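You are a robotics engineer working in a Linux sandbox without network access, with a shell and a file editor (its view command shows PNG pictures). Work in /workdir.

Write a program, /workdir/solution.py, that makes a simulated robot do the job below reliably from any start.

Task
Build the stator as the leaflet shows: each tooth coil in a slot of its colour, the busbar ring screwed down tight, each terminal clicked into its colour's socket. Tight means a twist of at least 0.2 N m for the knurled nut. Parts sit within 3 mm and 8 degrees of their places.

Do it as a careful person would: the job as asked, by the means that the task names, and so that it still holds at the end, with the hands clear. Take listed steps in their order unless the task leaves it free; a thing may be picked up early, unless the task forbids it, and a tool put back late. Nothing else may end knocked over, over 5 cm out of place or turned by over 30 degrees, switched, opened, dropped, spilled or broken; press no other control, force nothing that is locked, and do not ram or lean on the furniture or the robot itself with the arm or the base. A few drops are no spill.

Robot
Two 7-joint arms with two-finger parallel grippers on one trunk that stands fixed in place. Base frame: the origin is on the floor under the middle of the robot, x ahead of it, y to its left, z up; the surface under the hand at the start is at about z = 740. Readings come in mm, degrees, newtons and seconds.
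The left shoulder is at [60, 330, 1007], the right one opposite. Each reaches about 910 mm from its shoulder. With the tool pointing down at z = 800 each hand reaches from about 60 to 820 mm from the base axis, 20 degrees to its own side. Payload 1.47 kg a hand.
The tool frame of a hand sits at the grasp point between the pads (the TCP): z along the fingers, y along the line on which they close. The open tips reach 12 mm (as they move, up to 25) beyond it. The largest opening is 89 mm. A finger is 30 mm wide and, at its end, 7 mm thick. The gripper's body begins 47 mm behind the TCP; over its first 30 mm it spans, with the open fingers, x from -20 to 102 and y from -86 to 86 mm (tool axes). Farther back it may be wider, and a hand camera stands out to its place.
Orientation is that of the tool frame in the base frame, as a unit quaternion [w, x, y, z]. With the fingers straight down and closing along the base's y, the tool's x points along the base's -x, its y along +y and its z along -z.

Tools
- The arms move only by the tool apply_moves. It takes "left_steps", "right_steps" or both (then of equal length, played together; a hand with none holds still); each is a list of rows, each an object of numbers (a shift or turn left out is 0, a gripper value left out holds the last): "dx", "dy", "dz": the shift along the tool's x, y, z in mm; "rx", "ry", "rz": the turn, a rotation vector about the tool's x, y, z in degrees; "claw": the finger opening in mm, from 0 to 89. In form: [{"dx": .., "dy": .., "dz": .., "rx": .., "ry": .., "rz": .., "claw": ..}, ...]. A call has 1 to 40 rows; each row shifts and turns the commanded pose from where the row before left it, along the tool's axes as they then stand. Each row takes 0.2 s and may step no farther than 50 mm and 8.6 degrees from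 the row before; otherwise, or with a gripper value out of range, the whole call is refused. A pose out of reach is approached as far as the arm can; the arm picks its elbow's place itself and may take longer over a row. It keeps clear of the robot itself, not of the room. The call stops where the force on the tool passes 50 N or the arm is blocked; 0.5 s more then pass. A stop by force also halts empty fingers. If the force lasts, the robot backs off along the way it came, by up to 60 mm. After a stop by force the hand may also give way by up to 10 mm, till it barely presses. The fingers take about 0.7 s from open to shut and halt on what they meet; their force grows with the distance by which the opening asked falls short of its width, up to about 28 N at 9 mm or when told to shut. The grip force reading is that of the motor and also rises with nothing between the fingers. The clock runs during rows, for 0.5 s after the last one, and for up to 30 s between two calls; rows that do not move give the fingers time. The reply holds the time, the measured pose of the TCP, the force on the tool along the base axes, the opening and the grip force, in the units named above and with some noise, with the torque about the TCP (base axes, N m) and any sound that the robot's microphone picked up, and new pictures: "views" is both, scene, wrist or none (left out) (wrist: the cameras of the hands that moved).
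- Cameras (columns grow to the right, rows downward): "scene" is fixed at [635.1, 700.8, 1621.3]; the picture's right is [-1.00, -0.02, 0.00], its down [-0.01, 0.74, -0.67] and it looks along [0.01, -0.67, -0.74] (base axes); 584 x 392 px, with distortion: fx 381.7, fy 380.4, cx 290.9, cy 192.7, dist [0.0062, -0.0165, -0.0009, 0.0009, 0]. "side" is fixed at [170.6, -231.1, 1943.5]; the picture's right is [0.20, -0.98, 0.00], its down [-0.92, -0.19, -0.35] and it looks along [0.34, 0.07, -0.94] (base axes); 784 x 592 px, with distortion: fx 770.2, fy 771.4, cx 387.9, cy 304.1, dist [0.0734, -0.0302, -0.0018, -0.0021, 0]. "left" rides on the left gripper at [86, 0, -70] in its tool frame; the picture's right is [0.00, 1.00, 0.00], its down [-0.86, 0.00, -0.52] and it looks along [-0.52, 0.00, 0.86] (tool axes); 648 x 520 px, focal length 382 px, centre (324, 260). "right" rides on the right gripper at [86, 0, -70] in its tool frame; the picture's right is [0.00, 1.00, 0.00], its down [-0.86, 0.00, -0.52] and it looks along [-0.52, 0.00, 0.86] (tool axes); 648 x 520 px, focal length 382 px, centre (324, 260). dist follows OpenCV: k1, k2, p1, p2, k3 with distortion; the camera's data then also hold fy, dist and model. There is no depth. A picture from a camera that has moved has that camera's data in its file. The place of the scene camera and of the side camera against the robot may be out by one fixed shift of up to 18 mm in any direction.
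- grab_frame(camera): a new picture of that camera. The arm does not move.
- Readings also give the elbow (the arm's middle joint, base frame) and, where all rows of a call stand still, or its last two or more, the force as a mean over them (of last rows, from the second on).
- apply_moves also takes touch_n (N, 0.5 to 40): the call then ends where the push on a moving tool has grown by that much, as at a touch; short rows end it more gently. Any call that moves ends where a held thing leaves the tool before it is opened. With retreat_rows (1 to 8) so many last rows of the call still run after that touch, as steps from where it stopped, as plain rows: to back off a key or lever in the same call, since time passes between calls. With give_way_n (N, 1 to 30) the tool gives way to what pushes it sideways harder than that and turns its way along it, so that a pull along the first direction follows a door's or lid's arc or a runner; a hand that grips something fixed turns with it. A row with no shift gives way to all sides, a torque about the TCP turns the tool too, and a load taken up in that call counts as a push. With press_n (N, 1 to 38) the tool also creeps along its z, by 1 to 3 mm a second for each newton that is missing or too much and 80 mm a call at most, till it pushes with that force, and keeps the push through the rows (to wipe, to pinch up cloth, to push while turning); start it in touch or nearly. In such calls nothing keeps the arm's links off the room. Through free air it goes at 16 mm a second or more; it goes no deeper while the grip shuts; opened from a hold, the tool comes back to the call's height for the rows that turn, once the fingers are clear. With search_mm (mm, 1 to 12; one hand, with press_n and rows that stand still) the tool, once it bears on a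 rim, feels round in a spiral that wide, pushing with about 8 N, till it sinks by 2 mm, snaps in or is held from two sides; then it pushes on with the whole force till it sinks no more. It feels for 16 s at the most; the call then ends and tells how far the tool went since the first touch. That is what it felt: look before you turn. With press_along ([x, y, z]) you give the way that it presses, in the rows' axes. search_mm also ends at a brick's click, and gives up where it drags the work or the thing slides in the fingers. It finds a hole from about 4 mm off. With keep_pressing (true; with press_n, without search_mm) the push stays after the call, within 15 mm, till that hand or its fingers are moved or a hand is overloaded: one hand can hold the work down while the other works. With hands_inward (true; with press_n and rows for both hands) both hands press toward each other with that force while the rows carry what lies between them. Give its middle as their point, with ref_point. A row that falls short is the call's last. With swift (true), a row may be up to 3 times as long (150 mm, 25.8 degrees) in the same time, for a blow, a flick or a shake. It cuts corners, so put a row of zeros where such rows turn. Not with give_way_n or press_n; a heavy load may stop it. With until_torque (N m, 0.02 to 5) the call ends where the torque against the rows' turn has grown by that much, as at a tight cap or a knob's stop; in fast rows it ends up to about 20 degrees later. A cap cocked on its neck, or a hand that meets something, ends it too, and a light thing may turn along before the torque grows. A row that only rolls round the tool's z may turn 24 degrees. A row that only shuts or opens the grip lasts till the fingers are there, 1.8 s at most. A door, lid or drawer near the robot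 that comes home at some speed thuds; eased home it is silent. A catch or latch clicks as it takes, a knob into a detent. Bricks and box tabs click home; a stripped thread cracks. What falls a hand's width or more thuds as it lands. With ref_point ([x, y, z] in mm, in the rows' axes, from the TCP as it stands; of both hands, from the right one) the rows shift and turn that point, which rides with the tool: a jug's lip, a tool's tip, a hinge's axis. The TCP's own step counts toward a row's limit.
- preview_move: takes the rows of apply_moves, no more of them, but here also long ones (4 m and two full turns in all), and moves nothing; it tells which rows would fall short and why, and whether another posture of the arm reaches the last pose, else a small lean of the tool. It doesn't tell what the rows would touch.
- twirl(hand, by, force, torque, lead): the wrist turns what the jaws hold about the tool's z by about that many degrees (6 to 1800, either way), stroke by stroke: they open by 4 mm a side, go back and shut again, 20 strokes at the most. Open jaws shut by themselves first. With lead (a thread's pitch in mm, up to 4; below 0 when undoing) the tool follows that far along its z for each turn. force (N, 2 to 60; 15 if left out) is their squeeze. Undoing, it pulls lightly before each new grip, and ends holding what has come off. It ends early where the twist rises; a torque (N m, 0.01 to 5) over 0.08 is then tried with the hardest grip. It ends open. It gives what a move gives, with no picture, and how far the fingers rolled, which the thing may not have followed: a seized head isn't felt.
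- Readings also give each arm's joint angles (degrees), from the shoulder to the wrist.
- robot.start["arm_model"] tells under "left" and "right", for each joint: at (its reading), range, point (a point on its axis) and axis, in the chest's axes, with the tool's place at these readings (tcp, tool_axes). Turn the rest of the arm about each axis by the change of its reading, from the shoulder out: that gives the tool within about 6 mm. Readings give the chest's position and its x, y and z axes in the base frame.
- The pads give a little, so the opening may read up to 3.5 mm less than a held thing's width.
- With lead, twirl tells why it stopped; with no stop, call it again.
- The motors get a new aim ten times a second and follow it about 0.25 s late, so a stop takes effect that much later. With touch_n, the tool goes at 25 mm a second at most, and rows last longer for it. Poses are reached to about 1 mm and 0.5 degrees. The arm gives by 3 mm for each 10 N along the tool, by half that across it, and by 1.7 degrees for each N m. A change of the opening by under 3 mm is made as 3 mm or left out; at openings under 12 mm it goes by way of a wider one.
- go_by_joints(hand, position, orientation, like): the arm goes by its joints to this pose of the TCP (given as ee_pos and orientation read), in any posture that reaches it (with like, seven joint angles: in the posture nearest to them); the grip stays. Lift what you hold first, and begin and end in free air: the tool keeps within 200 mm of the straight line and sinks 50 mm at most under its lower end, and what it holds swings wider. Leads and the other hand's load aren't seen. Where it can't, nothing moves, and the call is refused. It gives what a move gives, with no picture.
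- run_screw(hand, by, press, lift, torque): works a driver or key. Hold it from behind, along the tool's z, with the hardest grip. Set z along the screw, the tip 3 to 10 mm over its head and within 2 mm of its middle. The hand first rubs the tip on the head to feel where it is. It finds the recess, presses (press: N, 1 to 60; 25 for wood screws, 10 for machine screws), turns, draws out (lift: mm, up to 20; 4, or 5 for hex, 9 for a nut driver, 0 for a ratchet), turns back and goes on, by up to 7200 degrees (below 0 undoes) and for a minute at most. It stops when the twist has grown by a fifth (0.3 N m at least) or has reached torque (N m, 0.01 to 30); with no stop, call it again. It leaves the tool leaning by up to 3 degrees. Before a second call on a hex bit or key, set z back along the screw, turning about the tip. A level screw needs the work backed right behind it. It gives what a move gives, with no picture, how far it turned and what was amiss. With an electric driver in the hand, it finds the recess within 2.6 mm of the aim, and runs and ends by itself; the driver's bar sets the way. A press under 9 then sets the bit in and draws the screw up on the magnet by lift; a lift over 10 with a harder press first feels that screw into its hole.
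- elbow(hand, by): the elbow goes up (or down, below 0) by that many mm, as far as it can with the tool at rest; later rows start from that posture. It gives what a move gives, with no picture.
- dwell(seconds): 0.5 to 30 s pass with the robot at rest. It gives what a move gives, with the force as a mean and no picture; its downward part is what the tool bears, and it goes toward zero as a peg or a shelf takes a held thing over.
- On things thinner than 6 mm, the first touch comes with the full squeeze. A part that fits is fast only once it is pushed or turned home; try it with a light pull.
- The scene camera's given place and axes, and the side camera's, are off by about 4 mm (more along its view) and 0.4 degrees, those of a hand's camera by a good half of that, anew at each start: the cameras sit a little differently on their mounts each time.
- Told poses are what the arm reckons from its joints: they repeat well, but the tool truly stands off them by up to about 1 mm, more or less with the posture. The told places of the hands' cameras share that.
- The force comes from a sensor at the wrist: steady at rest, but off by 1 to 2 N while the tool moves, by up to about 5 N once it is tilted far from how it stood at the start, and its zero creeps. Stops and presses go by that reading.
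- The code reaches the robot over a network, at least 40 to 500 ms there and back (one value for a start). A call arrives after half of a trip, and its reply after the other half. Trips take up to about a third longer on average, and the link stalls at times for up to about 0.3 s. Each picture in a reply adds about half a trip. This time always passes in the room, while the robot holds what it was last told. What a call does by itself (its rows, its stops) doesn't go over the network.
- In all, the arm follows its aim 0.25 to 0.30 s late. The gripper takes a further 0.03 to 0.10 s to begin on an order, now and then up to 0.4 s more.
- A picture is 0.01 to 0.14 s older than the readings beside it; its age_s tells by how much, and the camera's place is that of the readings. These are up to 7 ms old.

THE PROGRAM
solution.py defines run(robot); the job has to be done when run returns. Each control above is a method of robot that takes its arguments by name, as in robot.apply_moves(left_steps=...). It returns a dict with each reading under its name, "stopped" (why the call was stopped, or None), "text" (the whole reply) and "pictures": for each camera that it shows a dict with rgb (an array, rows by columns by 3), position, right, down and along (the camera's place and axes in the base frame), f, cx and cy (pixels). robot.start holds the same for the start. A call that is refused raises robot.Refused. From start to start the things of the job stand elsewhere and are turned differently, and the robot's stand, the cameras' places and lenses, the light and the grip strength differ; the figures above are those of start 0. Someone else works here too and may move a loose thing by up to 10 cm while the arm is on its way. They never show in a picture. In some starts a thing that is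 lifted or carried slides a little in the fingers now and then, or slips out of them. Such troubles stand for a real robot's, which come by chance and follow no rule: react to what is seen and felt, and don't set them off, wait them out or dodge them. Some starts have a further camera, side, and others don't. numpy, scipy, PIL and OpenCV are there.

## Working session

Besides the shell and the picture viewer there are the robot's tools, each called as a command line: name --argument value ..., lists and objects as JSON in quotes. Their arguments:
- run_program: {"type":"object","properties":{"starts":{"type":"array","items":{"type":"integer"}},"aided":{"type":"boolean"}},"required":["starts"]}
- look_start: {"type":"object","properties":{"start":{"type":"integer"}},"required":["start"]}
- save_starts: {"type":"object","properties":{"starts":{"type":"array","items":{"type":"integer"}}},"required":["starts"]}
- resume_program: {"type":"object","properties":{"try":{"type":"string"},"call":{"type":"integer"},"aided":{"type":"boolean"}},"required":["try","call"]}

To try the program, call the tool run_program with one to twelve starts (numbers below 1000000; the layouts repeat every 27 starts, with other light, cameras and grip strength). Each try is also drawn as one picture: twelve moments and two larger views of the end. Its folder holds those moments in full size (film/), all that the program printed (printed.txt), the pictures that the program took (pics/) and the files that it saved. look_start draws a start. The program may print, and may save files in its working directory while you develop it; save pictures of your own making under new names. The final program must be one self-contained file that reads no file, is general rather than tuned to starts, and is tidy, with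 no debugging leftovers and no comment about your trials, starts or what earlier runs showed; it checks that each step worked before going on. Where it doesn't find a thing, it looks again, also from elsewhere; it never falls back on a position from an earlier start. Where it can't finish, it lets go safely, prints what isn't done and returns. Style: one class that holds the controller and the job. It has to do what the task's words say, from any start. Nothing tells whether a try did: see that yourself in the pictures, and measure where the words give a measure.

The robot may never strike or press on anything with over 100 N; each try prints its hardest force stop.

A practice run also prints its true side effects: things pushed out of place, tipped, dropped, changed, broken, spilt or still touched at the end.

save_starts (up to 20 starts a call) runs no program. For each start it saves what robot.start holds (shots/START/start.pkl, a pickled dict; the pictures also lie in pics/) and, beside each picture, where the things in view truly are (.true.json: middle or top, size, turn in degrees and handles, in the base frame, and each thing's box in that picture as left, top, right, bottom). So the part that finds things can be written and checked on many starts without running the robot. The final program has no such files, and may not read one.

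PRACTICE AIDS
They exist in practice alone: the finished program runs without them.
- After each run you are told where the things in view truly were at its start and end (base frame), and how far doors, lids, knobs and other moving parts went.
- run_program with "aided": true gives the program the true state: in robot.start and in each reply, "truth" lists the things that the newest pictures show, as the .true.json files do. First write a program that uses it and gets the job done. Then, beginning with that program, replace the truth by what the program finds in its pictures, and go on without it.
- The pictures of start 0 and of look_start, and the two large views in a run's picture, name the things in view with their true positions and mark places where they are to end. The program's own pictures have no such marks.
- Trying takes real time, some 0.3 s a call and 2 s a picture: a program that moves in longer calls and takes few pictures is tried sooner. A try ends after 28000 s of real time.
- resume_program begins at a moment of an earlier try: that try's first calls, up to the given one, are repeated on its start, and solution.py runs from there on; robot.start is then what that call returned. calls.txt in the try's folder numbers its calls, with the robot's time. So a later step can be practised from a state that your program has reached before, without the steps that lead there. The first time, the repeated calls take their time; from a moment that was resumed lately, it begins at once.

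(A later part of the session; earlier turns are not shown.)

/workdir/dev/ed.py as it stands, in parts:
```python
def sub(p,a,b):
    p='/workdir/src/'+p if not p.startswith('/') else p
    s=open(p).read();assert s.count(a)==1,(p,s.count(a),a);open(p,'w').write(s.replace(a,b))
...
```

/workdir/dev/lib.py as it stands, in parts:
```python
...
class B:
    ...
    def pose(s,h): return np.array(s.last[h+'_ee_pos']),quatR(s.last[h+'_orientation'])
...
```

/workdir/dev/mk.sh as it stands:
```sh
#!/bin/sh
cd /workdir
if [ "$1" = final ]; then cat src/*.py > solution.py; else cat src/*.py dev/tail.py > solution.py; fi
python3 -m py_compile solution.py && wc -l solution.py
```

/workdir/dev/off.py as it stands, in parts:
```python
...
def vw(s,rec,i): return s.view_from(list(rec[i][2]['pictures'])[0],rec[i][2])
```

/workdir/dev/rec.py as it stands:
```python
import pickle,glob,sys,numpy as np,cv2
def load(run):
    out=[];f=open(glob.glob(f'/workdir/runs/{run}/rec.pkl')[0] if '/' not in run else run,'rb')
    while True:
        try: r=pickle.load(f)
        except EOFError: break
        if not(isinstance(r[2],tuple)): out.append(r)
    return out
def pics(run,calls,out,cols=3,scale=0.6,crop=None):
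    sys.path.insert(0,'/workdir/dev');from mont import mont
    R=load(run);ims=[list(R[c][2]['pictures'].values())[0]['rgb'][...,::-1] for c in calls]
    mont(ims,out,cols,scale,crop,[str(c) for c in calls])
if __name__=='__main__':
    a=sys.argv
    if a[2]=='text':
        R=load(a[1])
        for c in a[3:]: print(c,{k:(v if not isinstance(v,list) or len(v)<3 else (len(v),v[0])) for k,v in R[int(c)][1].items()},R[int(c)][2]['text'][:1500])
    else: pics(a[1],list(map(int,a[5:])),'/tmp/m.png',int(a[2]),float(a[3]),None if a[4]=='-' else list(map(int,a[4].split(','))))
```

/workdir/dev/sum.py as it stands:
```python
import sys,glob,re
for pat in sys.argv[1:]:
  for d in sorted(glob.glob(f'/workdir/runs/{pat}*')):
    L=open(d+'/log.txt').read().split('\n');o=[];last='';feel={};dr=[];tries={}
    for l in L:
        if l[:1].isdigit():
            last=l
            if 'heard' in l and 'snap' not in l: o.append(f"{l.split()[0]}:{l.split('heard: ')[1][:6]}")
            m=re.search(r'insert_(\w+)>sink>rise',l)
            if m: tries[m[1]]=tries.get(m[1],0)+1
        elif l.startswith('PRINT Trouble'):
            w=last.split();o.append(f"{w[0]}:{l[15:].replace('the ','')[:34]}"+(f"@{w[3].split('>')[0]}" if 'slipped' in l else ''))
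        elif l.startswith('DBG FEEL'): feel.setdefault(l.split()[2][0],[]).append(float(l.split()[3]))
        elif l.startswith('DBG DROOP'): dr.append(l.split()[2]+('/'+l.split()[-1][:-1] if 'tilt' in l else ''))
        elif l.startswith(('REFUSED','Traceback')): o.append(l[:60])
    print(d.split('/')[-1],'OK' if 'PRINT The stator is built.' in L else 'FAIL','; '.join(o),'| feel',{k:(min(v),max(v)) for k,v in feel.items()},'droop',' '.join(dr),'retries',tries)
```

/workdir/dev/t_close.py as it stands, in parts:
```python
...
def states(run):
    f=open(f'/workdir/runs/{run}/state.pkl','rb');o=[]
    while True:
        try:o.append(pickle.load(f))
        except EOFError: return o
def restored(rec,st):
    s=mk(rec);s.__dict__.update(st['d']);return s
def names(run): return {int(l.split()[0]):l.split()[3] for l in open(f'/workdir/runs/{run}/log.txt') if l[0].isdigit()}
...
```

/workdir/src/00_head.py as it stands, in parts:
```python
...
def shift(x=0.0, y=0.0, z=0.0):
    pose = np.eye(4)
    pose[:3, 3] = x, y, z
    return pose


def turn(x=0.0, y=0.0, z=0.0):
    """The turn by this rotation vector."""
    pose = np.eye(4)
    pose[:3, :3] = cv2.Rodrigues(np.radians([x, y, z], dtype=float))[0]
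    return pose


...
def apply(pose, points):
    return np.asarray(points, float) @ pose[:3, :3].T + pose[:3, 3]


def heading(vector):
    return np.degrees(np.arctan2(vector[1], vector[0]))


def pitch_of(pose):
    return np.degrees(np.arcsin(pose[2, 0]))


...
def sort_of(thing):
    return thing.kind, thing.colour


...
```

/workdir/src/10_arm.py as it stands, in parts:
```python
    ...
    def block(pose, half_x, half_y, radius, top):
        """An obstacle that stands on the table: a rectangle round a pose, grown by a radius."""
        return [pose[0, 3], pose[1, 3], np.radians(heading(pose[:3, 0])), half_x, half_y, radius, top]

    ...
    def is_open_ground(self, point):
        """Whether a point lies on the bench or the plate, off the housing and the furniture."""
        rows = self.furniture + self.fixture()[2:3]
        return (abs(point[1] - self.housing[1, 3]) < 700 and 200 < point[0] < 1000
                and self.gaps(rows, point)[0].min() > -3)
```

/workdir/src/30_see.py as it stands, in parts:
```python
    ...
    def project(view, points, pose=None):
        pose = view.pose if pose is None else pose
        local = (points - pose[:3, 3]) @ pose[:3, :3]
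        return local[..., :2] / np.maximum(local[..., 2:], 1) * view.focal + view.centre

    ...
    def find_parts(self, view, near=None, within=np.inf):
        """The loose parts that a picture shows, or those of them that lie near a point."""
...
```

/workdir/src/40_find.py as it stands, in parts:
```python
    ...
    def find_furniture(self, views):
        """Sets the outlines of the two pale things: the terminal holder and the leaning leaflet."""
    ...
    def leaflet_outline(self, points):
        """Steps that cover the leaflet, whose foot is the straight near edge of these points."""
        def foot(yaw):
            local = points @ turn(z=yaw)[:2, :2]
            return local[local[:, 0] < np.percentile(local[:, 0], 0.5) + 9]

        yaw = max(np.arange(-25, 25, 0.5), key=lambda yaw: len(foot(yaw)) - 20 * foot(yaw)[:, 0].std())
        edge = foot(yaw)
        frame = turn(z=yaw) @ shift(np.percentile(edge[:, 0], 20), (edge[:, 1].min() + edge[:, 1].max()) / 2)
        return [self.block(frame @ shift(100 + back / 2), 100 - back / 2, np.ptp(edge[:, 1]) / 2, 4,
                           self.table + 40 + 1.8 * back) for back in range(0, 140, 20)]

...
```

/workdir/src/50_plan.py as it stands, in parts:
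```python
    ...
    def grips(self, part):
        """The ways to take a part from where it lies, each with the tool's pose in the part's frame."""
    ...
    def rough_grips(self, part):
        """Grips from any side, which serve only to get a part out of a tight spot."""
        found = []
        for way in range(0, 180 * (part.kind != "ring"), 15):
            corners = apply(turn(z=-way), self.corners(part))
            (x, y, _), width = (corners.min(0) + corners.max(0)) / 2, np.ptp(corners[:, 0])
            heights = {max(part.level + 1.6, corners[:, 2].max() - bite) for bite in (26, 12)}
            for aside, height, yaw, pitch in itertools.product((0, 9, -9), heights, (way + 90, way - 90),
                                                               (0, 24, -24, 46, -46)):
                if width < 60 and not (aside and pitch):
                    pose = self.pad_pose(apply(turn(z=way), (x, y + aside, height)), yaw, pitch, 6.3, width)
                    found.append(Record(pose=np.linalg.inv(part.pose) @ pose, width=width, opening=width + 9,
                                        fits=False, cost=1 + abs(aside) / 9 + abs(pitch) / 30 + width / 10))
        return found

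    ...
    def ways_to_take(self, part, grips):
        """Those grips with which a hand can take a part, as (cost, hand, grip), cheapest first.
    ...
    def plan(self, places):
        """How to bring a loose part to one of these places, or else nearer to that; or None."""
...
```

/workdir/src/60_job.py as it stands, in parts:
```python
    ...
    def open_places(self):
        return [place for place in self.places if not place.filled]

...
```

```bash
cd /workdir; python3 - <<'E'
import sys;sys.path.insert(0,'dev')
from rec import load
R=load('016_start40')
for i in (363,386,396):
    print(i,[(t['name'],t['centre'],t['yaw']) for t in R[i][2]['truth'] if 'terminal' in t['name'] and 'holder' not in t['name']])
E
grep "DBG PLAN" runs/016_start40/log.txt | tail -12 | cut -c1-200 | sed 's/np.float64//'; python3 dev/rec.py 016_start40 2 0.6 - 386 396
```

```text
363 [('red terminal', [476.0, 399.0, 747.0], -55.0), ('yellow terminal', [876.0, 313.0, 747.0], 122.0), ('blue terminal', [703.0, -82.0, 835.0], -104.0)]
386 [('red terminal', [476.0, 399.0, 747.0], -55.0), ('yellow terminal', [662.0, 199.0, 748.0], -90.0), ('blue terminal', [703.0, -82.0, 835.0], -104.0)]
396 [('red terminal', [476.0, 399.0, 747.0], -55.0), ('yellow terminal', [572.0, 185.0, 748.0], 104.0), ('blue terminal', [703.0, -82.0, 835.0], -104.0)]
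DBG PLAN ('ring', None) (('ring', None), [705.0, -350.0, 745.0], 'right', 0, (1.8), 'fit') missing {} n 7 cpu 0.0
DBG PLAN ('nut', None) (('nut', None), [731.0, 324.0, 746.0], 'left', 0, (0.3), 'fit') missing {} n 6 cpu 0.1
DBG PLAN ('nut', None) (('nut', None), [854.0, 244.0, 746.0], 'left', 24, (4.2), ('to', [615.0, 150.0])) missing {} n 5 cpu 0.9
DBG PLAN ('nut', None) (('nut', None), [615.0, 150.0, 746.0], 'right', 12, (1.1), 'fit') missing {} n 5 cpu 0.2
DBG PLAN ('terminal', 'blue') (('terminal', 'blue'), [642.0, 439.0, 746.0], 'left', 0, (2.1), ('to', [599.0, 250.0])) missing {} n 4 cpu 0.6
DBG PLAN ('terminal', 'blue') (('terminal', 'blue'), [615.0, 250.0, 746.0], 'right', 55, (1.5), 'fit') missing {} n 4 cpu 0.0
DBG PLAN ('terminal', 'yellow') (('terminal', 'yellow'), [566.0, -708.0, 746.0], 'right', 0, (2.7), ('to', [615.0, -366.0])) missing {} n 3 cpu 0.9
DBG PLAN ('terminal', 'yellow') (('terminal', 'yellow'), [876.0, 313.0, 746.0], 'left', 46, (6.4), ('to', [644.0, 200.0])) missing {} n 2 cpu 0.3
DBG PLAN ('terminal', 'yellow') (('terminal', 'yellow'), [660.0, 200.0, 746.0], 'right', 55, (1.8), 'fit') missing {} n 2 cpu 0.1
DBG PLAN ('terminal', 'yellow') (('terminal', 'yellow'), [571.0, 184.0, 746.0], 'right', 55, (2.3), 'fit') missing {} n 2 cpu 0.0
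DBG PLAN ('terminal', 'red') (('terminal', 'red'), [475.0, 398.0, 746.0], 'left', 55, (2.0), 'fit') missing {} n 1 cpu 0.0
DBG PLAN ('terminal', 'red') (('terminal', 'red'), [647.0, 159.0, 746.0], 'right', 55, (1.9), 'fit') missing {} n 1 cpu 0.0
```

View /tmp/m.png

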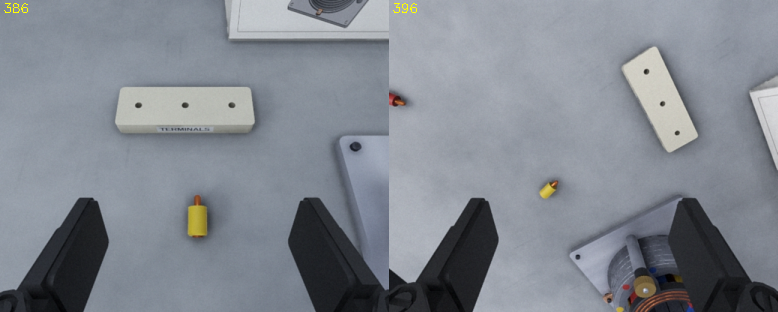

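```bash
cd /workdir; python3 dev/rec.py 016_start40 3 0.55 - 363 $(grep "survey.*snap" runs/016_start40/log.txt | cut -d' ' -f1 | sed -n '5p;1p' | tr '\n' ' ') && echo ok
```

```text
ok
```

View /tmp/m.png

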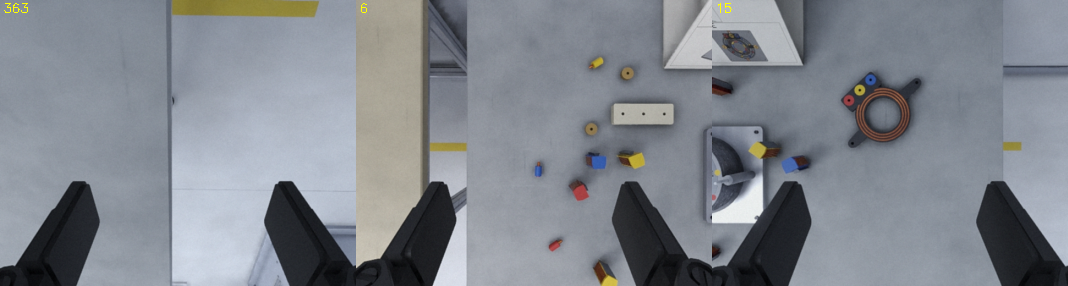

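```bash
cd /workdir; python3 - <<'E'
import sys;sys.path.insert(0,'dev')
from ed import *
sub('10_arm.py','< 700 and 200','< 645 and 200')
sub('40_find.py','''        return [self.block(frame @ shift(100 + back / 2), 100 - back / 2, np.ptp(edge[:, 1]) / 2, 4,
                           self.table + 40 + 1.8 * back) for back in range(0, 140, 20)]''','''        backs = (0, 4, 10, 20, 35, 50, 70, 90, 115, 140)
        return [self.block(frame @ shift(100 + back / 2), 100 - back / 2, np.ptp(edge[:, 1]) / 2, 2,
                           self.table + 3 + 1.8 * farther) for back, farther in zip(backs, backs[1:])]''')
sub('50_plan.py','if width < 60 and','if width < 72 and')
E
cat > /tmp/b.py <<'E'
exec(open('/workdir/dev/t_close.py').read().split("if __name__")[0])
run='016_start28';rec=load(run);S=states(run);s=restored(rec,S[-1])
N=names(run);V=[vw(s,rec,i) for i,n in N.items() if n.startswith('get_b') and 'survey' in n and n.endswith('snap')]
s.find_furniture(V);print(np.round(s.furniture[:3],1))
ims=[]
for v in V+[vw(s,rec,102)]:
    x,y,yaw,hx,hy,r,top=s.furniture[1];F=shift(x,y,s.table)@turn(z=np.degrees(yaw))@shift(-100)
    im=np.clip(v.rgb[...,::-1],0,255).astype(np.uint8).copy()
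    for sd in (1,-1):
        P=s.project(v,apply(F,[(0,-sd*hy,0),(0,sd*hy,0),(140,sd*hy,252)]))
        cv2.polylines(im,[P.astype(np.int32)],False,(0,0,255),1)
    ims.append(im)
cv2.imwrite('/tmp/m.png',cv2.resize(np.hstack([ims[3],ims[4],ims[7]]),None,fx=.62,fy=.62,interpolation=cv2.INTER_AREA))
v=vw(s,rec,102);p=[p for p in s.find_parts(v) if sort_of(p)==('coil','red')][0]
s.parts=[q for q in s.parts if sort_of(q)!=('coil','red')]+[p]
for c,h,g in s.ways_to_take(p,s.grips(p)+s.rough_grips(p))[:6]: q=p.pose@g.pose;print(round(c,1),h,round(heading(q[:3,0])),round(pitch_of(q)),round(g.width))
pl=s.plan([q for q in s.open_places() if q.colour=='red' and q.kind=='coil']);print(pl and (pl.cost,pl.rest.round(1)))
E
python3 /tmp/b.py
```

```text
[[713.7 160.8   1.6  65.1  21.7   6.  757. ]
 [916.4 -95.8   0.  100.  216.4   2.  750.2]
 [918.4 -95.8   0.   98.  216.4   2.  761. ]]
6.4 right -105 -46 30
6.5 right 75 46 30
7.0 right 75 46 30
8.4 right 60 46 45
8.4 right -120 -46 45
9.0 right 0 24 68
(np.float64(6.6525455744787), array([[ 7.000e-01, -0.000e+00, -7.000e-01,  4.120e+02],
       [ 7.000e-01,  0.000e+00,  7.000e-01, -1.219e+02],
       [ 0.000e+00, -1.000e+00,  0.000e+00,  7.530e+02],
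       [ 0.000e+00,  0.000e+00,  0.000e+00,  1.000e+00]]))
```

View /tmp/m.png

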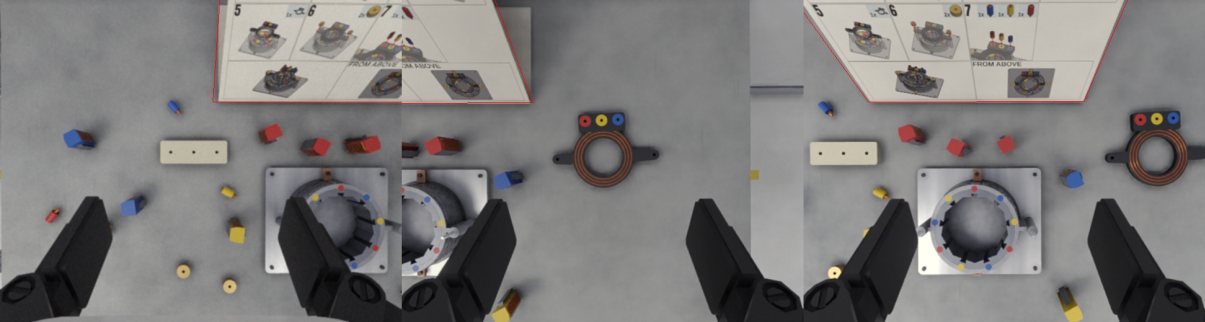

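```bash
cd /workdir; dev/mk.sh
```

```text
1459 solution.py
```

run_program --starts '[28,36,37,38,41,42,43,44]' --aided true

```text
start 28: the program ran to its end; ended at 1442 s after 419 calls; force stops 0; side effects: none; picture: runs/017_start28/film.png
truly, at the start (base frame, mm): red tooth coil middle [723.0, -69.0, 771.0], turned -118.0 degrees; yellow tooth coil middle [431.0, -272.0, 771.0], turned 28.0 degrees; blue tooth coil middle [736.0, 372.0, 771.0], turned -153.0 degrees; red tooth coil middle [730.0, -155.0, 771.0], turned 24.0 degrees; yellow tooth coil middle [562.0, 337.0, 771.0], turned -7.0 degrees; blue tooth coil middle [615.0, 271.0, 771.0], turned -83.0 degrees; red tooth coil middle [747.0, 18.0, 771.0], turned -159.0 degrees; yellow tooth coil middle [567.0, 79.0, 771.0], turned -97.0 degrees; blue tooth coil middle [666.0, -278.0, 771.0], turned -65.0 degrees; busbar ring middle [721.0, -458.0, 746.0], turned -88.0 degrees; knurled nut middle [451.0, 90.0, 747.0], turned -138.0 degrees; knurled nut middle [481.0, 180.0, 747.0], turned -14.0 degrees; red terminal middle [591.0, 439.0, 747.0], turned -38.0 degrees; yellow terminal middle [634.0, 90.0, 747.0], turned -119.0 degrees; blue terminal middle [802.0, 197.0, 747.0], turned -137.0 degrees; terminal holder middle [715.0, 160.0, 747.0], turned -90.0 degrees
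truly, at the end (base frame, mm): red tooth coil middle [557.0, -140.0, 785.0], turned -119.0 degrees; yellow tooth coil middle [537.0, -84.0, 785.0], turned 160.0 degrees; blue tooth coil middle [588.0, -54.0, 785.0], turned 81.0 degrees; red tooth coil middle [557.0, -60.0, 785.0], turned 120.0 degrees; yellow tooth coil middle [615.0, -70.0, 785.0], turned 40.0 degrees; blue tooth coil middle [537.0, -116.0, 785.0], turned -160.0 degrees; red tooth coil middle [627.0, -99.0, 785.0], turned 0.0 degrees; yellow tooth coil middle [588.0, -145.0, 785.0], turned -80.0 degrees; blue tooth coil middle [616.0, -129.0, 785.0], turned -40.0 degrees; busbar ring middle [594.0, -104.0, 822.0], turned -90.0 degrees; knurled nut middle [580.0, -10.0, 835.0], turned 177.0 degrees; knurled nut middle [580.0, -200.0, 835.0], turned -79.0 degrees; red terminal middle [653.0, -67.0, 835.0], turned 91.0 degrees; yellow terminal middle [653.0, -99.0, 835.0], turned 91.0 degrees; blue terminal middle [653.0, -131.0, 835.0], turned -112.0 degrees
The stator is built.
calls 419 t 1442 cpu 14 troubles 0

start 36: the program ran to its end; ended at 861 s after 479 calls; force stops 0; side effects: none; picture: runs/017_start36/film.png
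truly, at the start (base frame, mm): red tooth coil middle [455.0, 234.0, 771.0], turned 49.0 degrees; yellow tooth coil middle [696.0, -163.0, 771.0], turned -160.0 degrees; blue tooth coil middle [583.0, 270.0, 771.0], turned -64.0 degrees; red tooth coil middle [708.0, 50.0, 771.0], turned 128.0 degrees; yellow tooth coil middle [516.0, 347.0, 771.0], turned -172.0 degrees; blue tooth coil middle [799.0, 495.0, 771.0], turned -171.0 degrees; red tooth coil middle [494.0, -114.0, 771.0], turned 56.0 degrees; yellow tooth coil middle [797.0, 386.0, 771.0], turned 21.0 degrees; blue tooth coil middle [590.0, -150.0, 771.0], turned 72.0 degrees; busbar ring middle [633.0, -405.0, 746.0], turned 72.0 degrees; knurled nut middle [549.0, 437.0, 747.0], turned -64.0 degrees; knurled nut middle [597.0, 570.0, 747.0], turned 177.0 degrees; red terminal middle [623.0, 423.0, 747.0], turned -144.0 degrees; yellow terminal middle [714.0, 445.0, 747.0], turned -91.0 degrees; blue terminal middle [577.0, 326.0, 747.0], turned 158.0 degrees; terminal holder middle [715.0, 310.0, 747.0], turned -90.0 degrees
truly, at the end (base frame, mm): red tooth coil middle [627.0, 50.0, 785.0], turned 0.0 degrees; yellow tooth coil middle [640.0, -186.0, 755.0], turned 45.0 degrees; blue tooth coil middle [583.0, 270.0, 771.0], turned -64.0 degrees; red tooth coil middle [557.0, 10.0, 785.0], turned -120.0 degrees; yellow tooth coil middle [616.0, 79.0, 785.0], turned 42.0 degrees; blue tooth coil middle [799.0, 495.0, 771.0], turned -171.0 degrees; red tooth coil middle [557.0, 90.0, 785.0], turned 120.0 degrees; yellow tooth coil middle [588.0, 5.0, 785.0], turned -80.0 degrees; blue tooth coil middle [590.0, -150.0, 771.0], turned 72.0 degrees; busbar ring middle [633.0, -405.0, 746.0], turned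 72.0 degrees; knurled nut middle [549.0, 437.0, 747.0], turned -64.0 degrees; knurled nut middle [597.0, 570.0, 747.0], turned 177.0 degrees; red terminal middle [623.0, 423.0, 747.0], turned -144.0 degrees; yellow terminal middle [714.0, 445.0, 747.0], turned -91.0 degrees; blue terminal middle [577.0, 326.0, 747.0], turned 158.0 degrees
Not done: yellow coil, blue coil, blue coil, blue coil, ring, nut, nut, blue terminal, yellow terminal, red terminal.
calls 479 t 861 cpu 42 troubles 1

start 37: the program ran to its end; ended at 1185 s after 491 calls; force stops 0; side effects: none; picture: runs/017_start37/film.png
truly, at the start (base frame, mm): red tooth coil middle [777.0, 153.0, 771.0], turned -120.0 degrees; yellow tooth coil middle [578.0, -356.0, 771.0], turned 158.0 degrees; blue tooth coil middle [462.0, 86.0, 771.0], turned -132.0 degrees; red tooth coil middle [440.0, -238.0, 771.0], turned -113.0 degrees; yellow tooth coil middle [739.0, -88.0, 771.0], turned -108.0 degrees; blue tooth coil middle [752.0, 52.0, 771.0], turned 175.0 degrees; red tooth coil middle [511.0, 299.0, 771.0], turned -152.0 degrees; yellow tooth coil middle [579.0, 330.0, 771.0], turned -108.0 degrees; blue tooth coil middle [427.0, -376.0, 771.0], turned 41.0 degrees; busbar ring middle [648.0, -544.0, 746.0], turned 40.0 degrees; knurled nut middle [790.0, 219.0, 747.0], turned 68.0 degrees; knurled nut middle [579.0, 104.0, 747.0], turned -126.0 degrees; red terminal middle [645.0, 138.0, 747.0], turned 33.0 degrees; yellow terminal middle [663.0, -270.0, 747.0], turned -101.0 degrees; blue terminal middle [596.0, 48.0, 747.0], turned 162.0 degrees
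truly, at the end (base frame, mm): red tooth coil middle [627.0, -100.0, 785.0], turned 1.0 degrees; yellow tooth coil middle [588.0, -145.0, 785.0], turned -80.0 degrees; blue tooth coil middle [616.0, -129.0, 785.0], turned -42.0 degrees; red tooth coil middle [557.0, -60.0, 785.0], turned 122.0 degrees; yellow tooth coil middle [615.0, -70.0, 785.0], turned 39.0 degrees; blue tooth coil middle [537.0, -116.0, 785.0], turned -160.0 degrees; red tooth coil middle [557.0, -140.0, 785.0], turned -120.0 degrees; yellow tooth coil middle [536.0, -84.0, 785.0], turned 160.0 degrees; blue tooth coil middle [588.0, -55.0, 785.0], turned 80.0 degrees; busbar ring middle [594.0, -104.0, 822.0], turned -90.0 degrees; knurled nut middle [580.0, -200.0, 835.0], turned 0.0 degrees; knurled nut middle [580.0, -10.0, 835.0], turned -153.0 degrees; red terminal middle [653.0, -67.0, 835.0], turned 91.0 degrees; yellow terminal middle [653.0, -99.0, 835.0], turned 108.0 degrees; blue terminal middle [653.0, -131.0, 835.0], turned -59.0 degrees
The stator is built.
calls 491 t 1185 cpu 18 troubles 2

start 38: the program ran to its end; ended at 1170 s after 405 calls; force stops 0; side effects: none; picture: runs/017_start38/film.png
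truly, at the start (base frame, mm): red tooth coil middle [637.0, 168.0, 771.0], turned 63.0 degrees; yellow tooth coil middle [545.0, -198.0, 771.0], turned -129.0 degrees; blue tooth coil middle [644.0, 317.0, 771.0], turned 118.0 degrees; red tooth coil middle [789.0, -303.0, 771.0], turned -141.0 degrees; yellow tooth coil middle [569.0, 203.0, 771.0], turned -146.0 degrees; blue tooth coil middle [772.0, 327.0, 771.0], turned -88.0 degrees; red tooth coil middle [469.0, 251.0, 771.0], turned 56.0 degrees; yellow tooth coil middle [778.0, 230.0, 771.0], turned 150.0 degrees; blue tooth coil middle [436.0, -152.0, 771.0], turned 92.0 degrees; busbar ring middle [608.0, -416.0, 746.0], turned -70.0 degrees; knurled nut middle [650.0, 233.0, 747.0], turned 55.0 degrees; knurled nut middle [664.0, 376.0, 747.0], turned 7.0 degrees; red terminal middle [537.0, 272.0, 747.0], turned 11.0 degrees; yellow terminal middle [630.0, 482.0, 747.0], turned 90.0 degrees; blue terminal middle [721.0, 127.0, 747.0], turned -159.0 degrees
truly, at the end (base frame, mm): red tooth coil middle [626.0, 0.0, 785.0], turned 0.0 degrees; yellow tooth coil middle [588.0, -45.0, 785.0], turned -81.0 degrees; blue tooth coil middle [588.0, 45.0, 785.0], turned 80.0 degrees; red tooth coil middle [557.0, -40.0, 785.0], turned -122.0 degrees; yellow tooth coil middle [537.0, 16.0, 785.0], turned 161.0 degrees; blue tooth coil middle [616.0, -29.0, 785.0], turned -40.0 degrees; red tooth coil middle [557.0, 41.0, 785.0], turned 121.0 degrees; yellow tooth coil middle [616.0, 30.0, 785.0], turned 42.0 degrees; blue tooth coil middle [536.0, -16.0, 785.0], turned -159.0 degrees; busbar ring middle [593.0, -4.0, 822.0], turned -90.0 degrees; knurled nut middle [580.0, -100.0, 835.0], turned 21.0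 degrees; knurled nut middle [580.0, 90.0, 835.0], turned -45.0 degrees; red terminal middle [652.0, 33.0, 835.0], turned -168.0 degrees; yellow terminal middle [652.0, 1.0, 835.0], turned 73.0 degrees; blue terminal middle [652.0, -31.0, 835.0], turned -124.0 degrees
The stator is built.
calls 405 t 1169 cpu 12 troubles 1

start 41: the program ran to its end; ended at 1010 s after 395 calls; force stops 0; side effects: none; picture: runs/017_start41/film.png
truly, at the start (base frame, mm): red tooth coil middle [706.0, -36.0, 771.0], turned 155.0 degrees; yellow tooth coil middle [715.0, -184.0, 771.0], turned -87.0 degrees; blue tooth coil middle [584.0, 388.0, 771.0], turned -60.0 degrees; red tooth coil middle [408.0, -351.0, 771.0], turned -69.0 degrees; yellow tooth coil middle [491.0, 181.0, 771.0], turned 53.0 degrees; blue tooth coil middle [549.0, 212.0, 771.0], turned 176.0 degrees; red tooth coil middle [771.0, 41.0, 771.0], turned -133.0 degrees; yellow tooth coil middle [719.0, 297.0, 771.0], turned 144.0 degrees; blue tooth coil middle [545.0, -435.0, 771.0], turned 13.0 degrees; busbar ring middle [710.0, -360.0, 746.0], turned -79.0 degrees; knurled nut middle [850.0, 164.0, 747.0], turned 66.0 degrees; knurled nut middle [622.0, 165.0, 747.0], turned -164.0 degrees; red terminal middle [656.0, 236.0, 747.0], turned -107.0 degrees; yellow terminal middle [546.0, 80.0, 747.0], turned 105.0 degrees; blue terminal middle [420.0, 301.0, 747.0], turned -142.0 degrees
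truly, at the end (base frame, mm): red tooth coil middle [557.0, -60.0, 785.0], turned 120.0 degrees; yellow tooth coil middle [588.0, -145.0, 785.0], turned -80.0 degrees; blue tooth coil middle [537.0, -116.0, 785.0], turned -162.0 degrees; red tooth coil middle [557.0, -140.0, 785.0], turned -120.0 degrees; yellow tooth coil middle [536.0, -84.0, 785.0], turned 160.0 degrees; blue tooth coil middle [615.0, -130.0, 785.0], turned -39.0 degrees; red tooth coil middle [627.0, -100.0, 785.0], turned 1.0 degrees; yellow tooth coil middle [616.0, -70.0, 785.0], turned 40.0 degrees; blue tooth coil middle [588.0, -54.0, 785.0], turned 80.0 degrees; busbar ring middle [593.0, -105.0, 822.0], turned -90.0 degrees; knurled nut middle [580.0, -200.0, 835.0], turned -43.0 degrees; knurled nut middle [580.0, -10.0, 835.0], turned 158.0 degrees; red terminal middle [652.0, -67.0, 835.0], turned 91.0 degrees; yellow terminal middle [652.0, -99.0, 835.0], turned 125.0 degrees; blue terminal middle [652.0, -131.0, 835.0], turned -164.0 degrees
The stator is built.
calls 395 t 1010 cpu 14 troubles 0

start 42: the program ran to its end; ended at 1829 s after 438 calls; force stops 0; side effects: none; picture: runs/017_start42/film.png
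truly, at the start (base frame, mm): red tooth coil middle [401.0, 362.0, 771.0], turned 110.0 degrees; yellow tooth coil middle [744.0, -105.0, 771.0], turned 126.0 degrees; blue tooth coil middle [548.0, 307.0, 771.0], turned 30.0 degrees; red tooth coil middle [576.0, -219.0, 771.0], turned 66.0 degrees; yellow tooth coil middle [665.0, 523.0, 771.0], turned -114.0 degrees; blue tooth coil middle [590.0, 228.0, 771.0], turned -113.0 degrees; red tooth coil middle [688.0, 371.0, 771.0], turned -105.0 degrees; yellow tooth coil middle [870.0, 317.0, 771.0], turned 39.0 degrees; blue tooth coil middle [403.0, -92.0, 771.0], turned 128.0 degrees; busbar ring middle [629.0, -389.0, 746.0], turned -157.0 degrees; knurled nut middle [556.0, 138.0, 747.0], turned 74.0 degrees; knurled nut middle [794.0, 345.0, 747.0], turned 113.0 degrees; red terminal middle [721.0, 130.0, 747.0], turned 65.0 degrees; yellow terminal middle [730.0, 20.0, 747.0], turned 132.0 degrees; blue terminal middle [466.0, 306.0, 747.0], turned -27.0 degrees
truly, at the end (base frame, mm): red tooth coil middle [626.0, 0.0, 785.0], turned 1.0 degrees; yellow tooth coil middle [537.0, 16.0, 785.0], turned 160.0 degrees; blue tooth coil middle [615.0, -30.0, 785.0], turned -40.0 degrees; red tooth coil middle [557.0, 40.0, 785.0], turned 121.0 degrees; yellow tooth coil middle [588.0, -46.0, 785.0], turned -80.0 degrees; blue tooth coil middle [537.0, -16.0, 785.0], turned -160.0 degrees; red tooth coil middle [557.0, -40.0, 785.0], turned -121.0 degrees; yellow tooth coil middle [616.0, 30.0, 785.0], turned 40.0 degrees; blue tooth coil middle [588.0, 45.0, 785.0], turned 82.0 degrees; busbar ring middle [593.0, -4.0, 822.0], turned -90.0 degrees; knurled nut middle [580.0, 90.0, 835.0], turned -1.0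 degrees; knurled nut middle [580.0, -100.0, 835.0], turned 38.0 degrees; red terminal middle [652.0, 33.0, 835.0], turned 73.0 degrees; yellow terminal middle [652.0, 1.0, 835.0], turned 150.0 degrees; blue terminal middle [653.0, -31.0, 835.0], turned -105.0 degrees
The stator is built.
calls 438 t 1829 cpu 13 troubles 0

start 43: the program ran to its end; ended at 1125 s after 488 calls; force stops 0; side effects: none; picture: runs/017_start43/film.png
truly, at the start (base frame, mm): red tooth coil middle [737.0, 228.0, 771.0], turned 165.0 degrees; yellow tooth coil middle [394.0, 47.0, 771.0], turned 53.0 degrees; blue tooth coil middle [388.0, 242.0, 771.0], turned 57.0 degrees; red tooth coil middle [553.0, -111.0, 771.0], turned -89.0 degrees; yellow tooth coil middle [615.0, 590.0, 771.0], turned -86.0 degrees; blue tooth coil middle [503.0, 556.0, 771.0], turned 19.0 degrees; red tooth coil middle [733.0, 49.0, 771.0], turned -77.0 degrees; yellow tooth coil middle [876.0, 420.0, 771.0], turned -27.0 degrees; blue tooth coil middle [764.0, -29.0, 771.0], turned -31.0 degrees; busbar ring middle [703.0, -205.0, 746.0], turned -88.0 degrees; knurled nut middle [555.0, 307.0, 747.0], turned 53.0 degrees; knurled nut middle [469.0, 492.0, 747.0], turned -114.0 degrees; red terminal middle [643.0, 295.0, 747.0], turned -69.0 degrees; yellow terminal middle [446.0, 290.0, 747.0], turned 155.0 degrees; blue terminal middle [811.0, 381.0, 747.0], turned -34.0 degrees
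truly, at the end (base frame, mm): red tooth coil middle [557.0, 140.0, 785.0], turned 121.0 degrees; yellow tooth coil middle [616.0, 130.0, 785.0], turned 41.0 degrees; blue tooth coil middle [589.0, 146.0, 785.0], turned 81.0 degrees; red tooth coil middle [557.0, 60.0, 785.0], turned -120.0 degrees; yellow tooth coil middle [588.0, 54.0, 785.0], turned -79.0 degrees; blue tooth coil middle [537.0, 84.0, 785.0], turned -160.0 degrees; red tooth coil middle [626.0, 101.0, 785.0], turned -2.0 degrees; yellow tooth coil middle [537.0, 116.0, 785.0], turned 160.0 degrees; blue tooth coil middle [616.0, 70.0, 785.0], turned -41.0 degrees; busbar ring middle [593.0, 95.0, 822.0], turned -90.0 degrees; knurled nut middle [580.0, 190.0, 835.0], turned 12.0 degrees; knurled nut middle [580.0, 0.0, 835.0], turned -178.0 degrees; red terminal middle [652.0, 133.0, 835.0], turned 91.0 degrees; yellow terminal middle [652.0, 101.0, 835.0], turned 91.0 degrees; blue terminal middle [652.0, 69.0, 835.0], turned -119.0 degrees
The stator is built.
calls 488 t 1124 cpu 18 troubles 5

start 44: the program ran to its end; ended at 1289 s after 558 calls; force stops 0; side effects: none; picture: runs/017_start44/film.png
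truly, at the start (base frame, mm): red tooth coil middle [486.0, 391.0, 771.0], turned -106.0 degrees; yellow tooth coil middle [772.0, -68.0, 771.0], turned 39.0 degrees; blue tooth coil middle [862.0, 293.0, 771.0], turned -102.0 degrees; red tooth coil middle [746.0, -9.0, 771.0], turned -81.0 degrees; yellow tooth coil middle [721.0, 388.0, 771.0], turned 31.0 degrees; blue tooth coil middle [393.0, 89.0, 771.0], turned 88.0 degrees; red tooth coil middle [601.0, 449.0, 771.0], turned 58.0 degrees; yellow tooth coil middle [483.0, 335.0, 771.0], turned 117.0 degrees; blue tooth coil middle [468.0, -280.0, 771.0], turned -60.0 degrees; busbar ring middle [651.0, -326.0, 746.0], turned -92.0 degrees; knurled nut middle [387.0, 22.0, 747.0], turned -51.0 degrees; knurled nut middle [775.0, 68.0, 747.0], turned 167.0 degrees; red terminal middle [662.0, 390.0, 747.0], turned -171.0 degrees; yellow terminal middle [621.0, 234.0, 747.0], turned -61.0 degrees; blue terminal middle [695.0, 0.0, 747.0], turned -90.0 degrees; terminal holder middle [715.0, 210.0, 747.0], turned -90.0 degrees
truly, at the end (base frame, mm): red tooth coil middle [557.0, -91.0, 785.0], turned -120.0 degrees; yellow tooth coil middle [588.0, -96.0, 785.0], turned -81.0 degrees; blue tooth coil middle [536.0, -66.0, 785.0], turned -160.0 degrees; red tooth coil middle [626.0, -50.0, 785.0], turned 0.0 degrees; yellow tooth coil middle [537.0, -34.0, 785.0], turned 160.0 degrees; blue tooth coil middle [588.0, -5.0, 785.0], turned 80.0 degrees; red tooth coil middle [557.0, -10.0, 785.0], turned 119.0 degrees; yellow tooth coil middle [616.0, -20.0, 785.0], turned 39.0 degrees; blue tooth coil middle [615.0, -80.0, 785.0], turned -39.0 degrees; busbar ring middle [594.0, -55.0, 822.0], turned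 -90.0 degrees; knurled nut middle [580.0, 40.0, 835.0], turned -93.0 degrees; knurled nut middle [580.0, -150.0, 835.0], turned -97.0 degrees; red terminal middle [662.0, 390.0, 747.0], turned -171.0 degrees; yellow terminal middle [621.0, 234.0, 747.0], turned -61.0 degrees; blue terminal middle [695.0, 0.0, 747.0], turned -90.0 degrees
Not done: blue terminal, yellow terminal, red terminal.
calls 558 t 1289 cpu 33 troubles 4
```

```bash
cd /workdir; python3 dev/sum.py 017
```

```text
017_start28 OK  | feel {'c': (0.3, 1.1), 'r': (1.1, 1.1), 'n': (0.5, 0.7)} droop -5/0 0/1 -10/0 retries {'terminal': 1}
017_start36 FAIL 110:coil slipped out of fingers@pick | feel {'c': (0.0, 1.1)} droop  retries {}
017_start37 OK 60:thud; 60:coil slipped out of fingers@pick; 375:terminal slipped out of fingers@pick | feel {'c': (0.1, 0.8), 'r': (1.3, 1.3), 'n': (0.3, 0.7)} droop -5/0 -5/1 -10/1 retries {'coil': 5, 'terminal': 6}
017_start38 OK 379:fingers did not get a proper hold  | feel {'c': (0.1, 1.2), 'r': (1.5, 1.6), 'n': (0.2, 0.4)} droop -15/0 -5/1 -10/0 retries {'coil': 6}
017_start41 OK  | feel {'c': (-1.5, -0.7), 'r': (-0.9, -0.9), 'n': (-1.1, -0.9)} droop -5/0 0/1 -5/1 retries {'coil': 1}
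017_start42 OK  | feel {'c': (-0.4, 0.3), 'r': (0.7, 0.7), 'n': (0.0, 0.4)} droop -5/1 5/0 -5/0 retries {}
017_start43 OK 113:thud; 113:coil slipped out of fingers@pick; 199:coil slipped out of fingers@pick; 206:coil does not lie as it was last s; 227:coil does not lie as it was last s; 398:terminal does not lie as it was la | feel {'c': (-0.1, 0.3), 'r': (0.7, 0.7), 'n': (0.2, 0.4)} droop -5/0 0/1 -10/1 retries {'coil': 4, 'nut': 3, 'terminal': 3}
017_start44 FAIL 378:chosen grip does not reach termina; 419:chosen grip does not reach termina; 460:chosen grip does not reach termina; 555:chosen grip does not reach termina | feel {'c': (-0.8, 0.4), 'r': (0.9, 0.9), 'n': (0.4, 0.4)} droop  retries {}
```

```bash
cd /workdir; cat > dev/pl.sh <<'E'
#!/bin/sh
grep "DBG PLAN\|Trouble" /workdir/runs/$1/log.txt | sed "s/np.float64//g;s/DBG PLAN //;s/[()',]//g;s/\.0\b//g" | uniq -c | sed -n "$2" | cut -c1-150
E
chmod +x dev/pl.sh; dev/pl.sh 017_start36 '4,12p'; dev/pl.sh 017_start44 '15,24p'; dev/pl.sh 017_start43 '8,16p';  grep -A12 "^110 " runs/017_start36/log.txt | grep snap | cut -d' ' -f1; python3 dev/rec.py 017_start36 3 0.6 - $(grep -A14 "^110 " runs/017_start36/log.txt | grep snap | cut -d' ' -f1 | head -3) && echo ok
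```

```text
      1 coil yellow coil yellow [701 -162 771] right 0 1.3 fit missing {} n 12 cpu 0.1
      1 PRINT Trouble: the coil slipped out of the fingers
      1 coil yellow coil yellow [519 347 771] left 0 1.4 fit missing {coil yellow: 1} n 11 cpu 0.1
      1 coil yellow coil yellow [794 385 771] left 12 3.5 to [390 100] missing {coil yellow: 1 coil blue: 1} n 9 cpu 1.2
      1 coil yellow coil yellow [390 100 771] right 0 1 fit missing {coil yellow: 1 coil blue: 1} n 9 cpu 0.1
      1 coil yellow None missing {coil yellow: 1 coil blue: 1} n 8 cpu 0
      1 coil yellow None missing {coil yellow: 1} n 10 cpu 0
      2 coil yellow None missing {coil yellow: 1} n 9 cpu 0
      1 coil yellow None missing {coil yellow: 1} n 10 cpu 0
      3 terminal blue None missing {} n 3 cpu 0.5
      1 terminal blue terminal blue [690 2 759] left 55 2.8 fit missing {} n 3 cpu 0
      1 PRINT Trouble: the chosen grip does not reach the terminal
      2 terminal blue None missing {} n 3 cpu 0.5
      1 terminal blue terminal blue [690 2 759] left 55 2.8 fit missing {} n 3 cpu 0
      1 PRINT Trouble: the chosen grip does not reach the terminal
      2 terminal blue None missing {} n 3 cpu 0.5
      1 terminal blue terminal blue [690 2 759] left 55 2.8 fit missing {} n 3 cpu 0
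      1 PRINT Trouble: the chosen grip does not reach the terminal
      5 terminal blue None missing {} n 3 cpu 0.5
      1 coil yellow coil yellow [876 422 771] left 46 5.8 to [705 500] missing {} n 10 cpu 0.5
      1 coil yellow coil yellow [705 500 771] left 0 1.3 fit missing {} n 10 cpu 0
      1 PRINT Trouble: the coil slipped out of the fingers
      1 coil yellow coil yellow [704 560 753] left -36 6.5 to [705 500] missing {} n 10 cpu 0.6
      1 PRINT Trouble: the coil does not lie as it was last seen
      1 coil yellow coil yellow [705 561 753] left 46 6.7 to [525 400] missing {} n 10 cpu 0.7
      1 coil yellow coil yellow [525 400 771] left 0 1.3 fit missing {} n 10 cpu 0
      1 PRINT Trouble: the coil does not lie as it was last seen
      1 coil yellow coil yellow [525 395 771] left -12 2 fit missing {} n 10 cpu 0.1
113
115
118
ok
```

View /tmp/m.png

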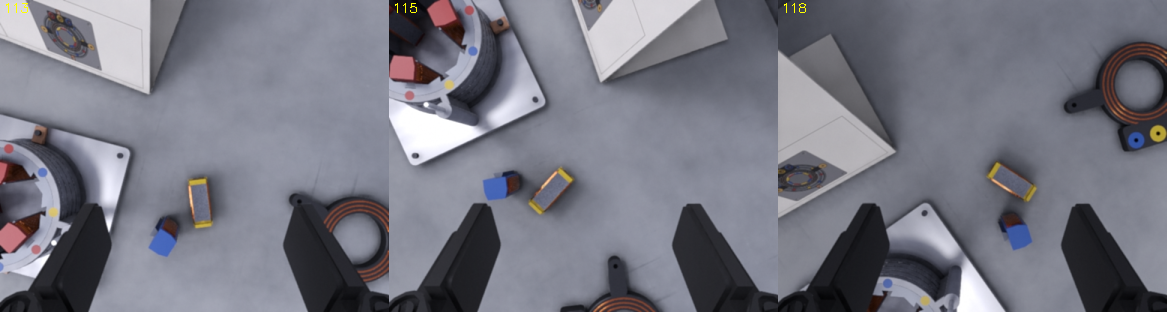

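```bash
cd /workdir; cat > dev/zoom.py <<'E'
exec(open('/workdir/dev/t_close.py').read().split("if __name__")[0])
def crop(rec,s,i,pt,half=45,size=300):
    v=vw(s,rec,i);c=s.project(v,np.array(pt,float));d=np.linalg.norm(pt-v.pose[:3,3]);h=half*v.focal/d;k=size/(2*h)
    M=np.array([[k,0,size/2-k*c[0]],[0,k,size/2-k*c[1]]])
    return cv2.warpAffine(rec[i][2]['pictures'][v.hand]['rgb'][...,::-1],M,(size,size),flags=cv2.INTER_CUBIC),v,M
def lying(rec,N):
    for i,n in N.items():
        if n.endswith('snap'):
            for t in rec[i][2]['truth']:
                if 'coil' in t['name'] and t['centre'][2]<765: yield i,t
E
cat > /tmp/c.py <<'E'
exec(open('/workdir/dev/zoom.py').read())
ims=[]
for run,want in (('017_start36',2),('016_start28',1),('017_start43',3),('017_start37',2)):
    rec=load(run);s=restored(rec,states(run)[0]);k=0
    for i,t in lying(rec,names(run)):
        if k<want:
            k+=1;im,v,M=crop(rec,s,i,t['centre']);ims.append(im);print(run,i,{a:t[a] for a in t if a not in('box','name')})
ims+=[ims[0]*0]*(-len(ims)%4)
cv2.imwrite('/tmp/m.png',np.vstack([np.hstack(ims[k:k+4]) for k in range(0,len(ims),4)]))
E
python3 /tmp/c.py
```

```text
017_start36 113 {'centre': [640.0, -186.0, 755.0], 'size': [31.0, 27.0, 62.0], 'yaw': 45.0, 'tilt': 90, 'foot_top_z': [740.0, 771.0]}
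017_start36 115 {'centre': [640.0, -186.0, 755.0], 'size': [31.0, 27.0, 62.0], 'yaw': 45.0, 'tilt': 90, 'foot_top_z': [740.0, 771.0]}
016_start28 102 {'centre': [783.0, -48.0, 753.0], 'size': [31.0, 27.0, 62.0], 'yaw': 165.0, 'tilt': 90, 'foot_top_z': [740.0, 767.0]}
017_start43 203 {'centre': [705.0, 561.0, 753.0], 'size': [31.0, 27.0, 62.0], 'yaw': 19.0, 'tilt': 90, 'foot_top_z': [740.0, 767.0]}
017_start43 206 {'centre': [705.0, 561.0, 753.0], 'size': [31.0, 27.0, 62.0], 'yaw': 19.0, 'tilt': 90, 'foot_top_z': [740.0, 767.0]}
017_start43 211 {'centre': [705.0, 561.0, 753.0], 'size': [31.0, 27.0, 62.0], 'yaw': 19.0, 'tilt': 90, 'foot_top_z': [740.0, 767.0]}
```

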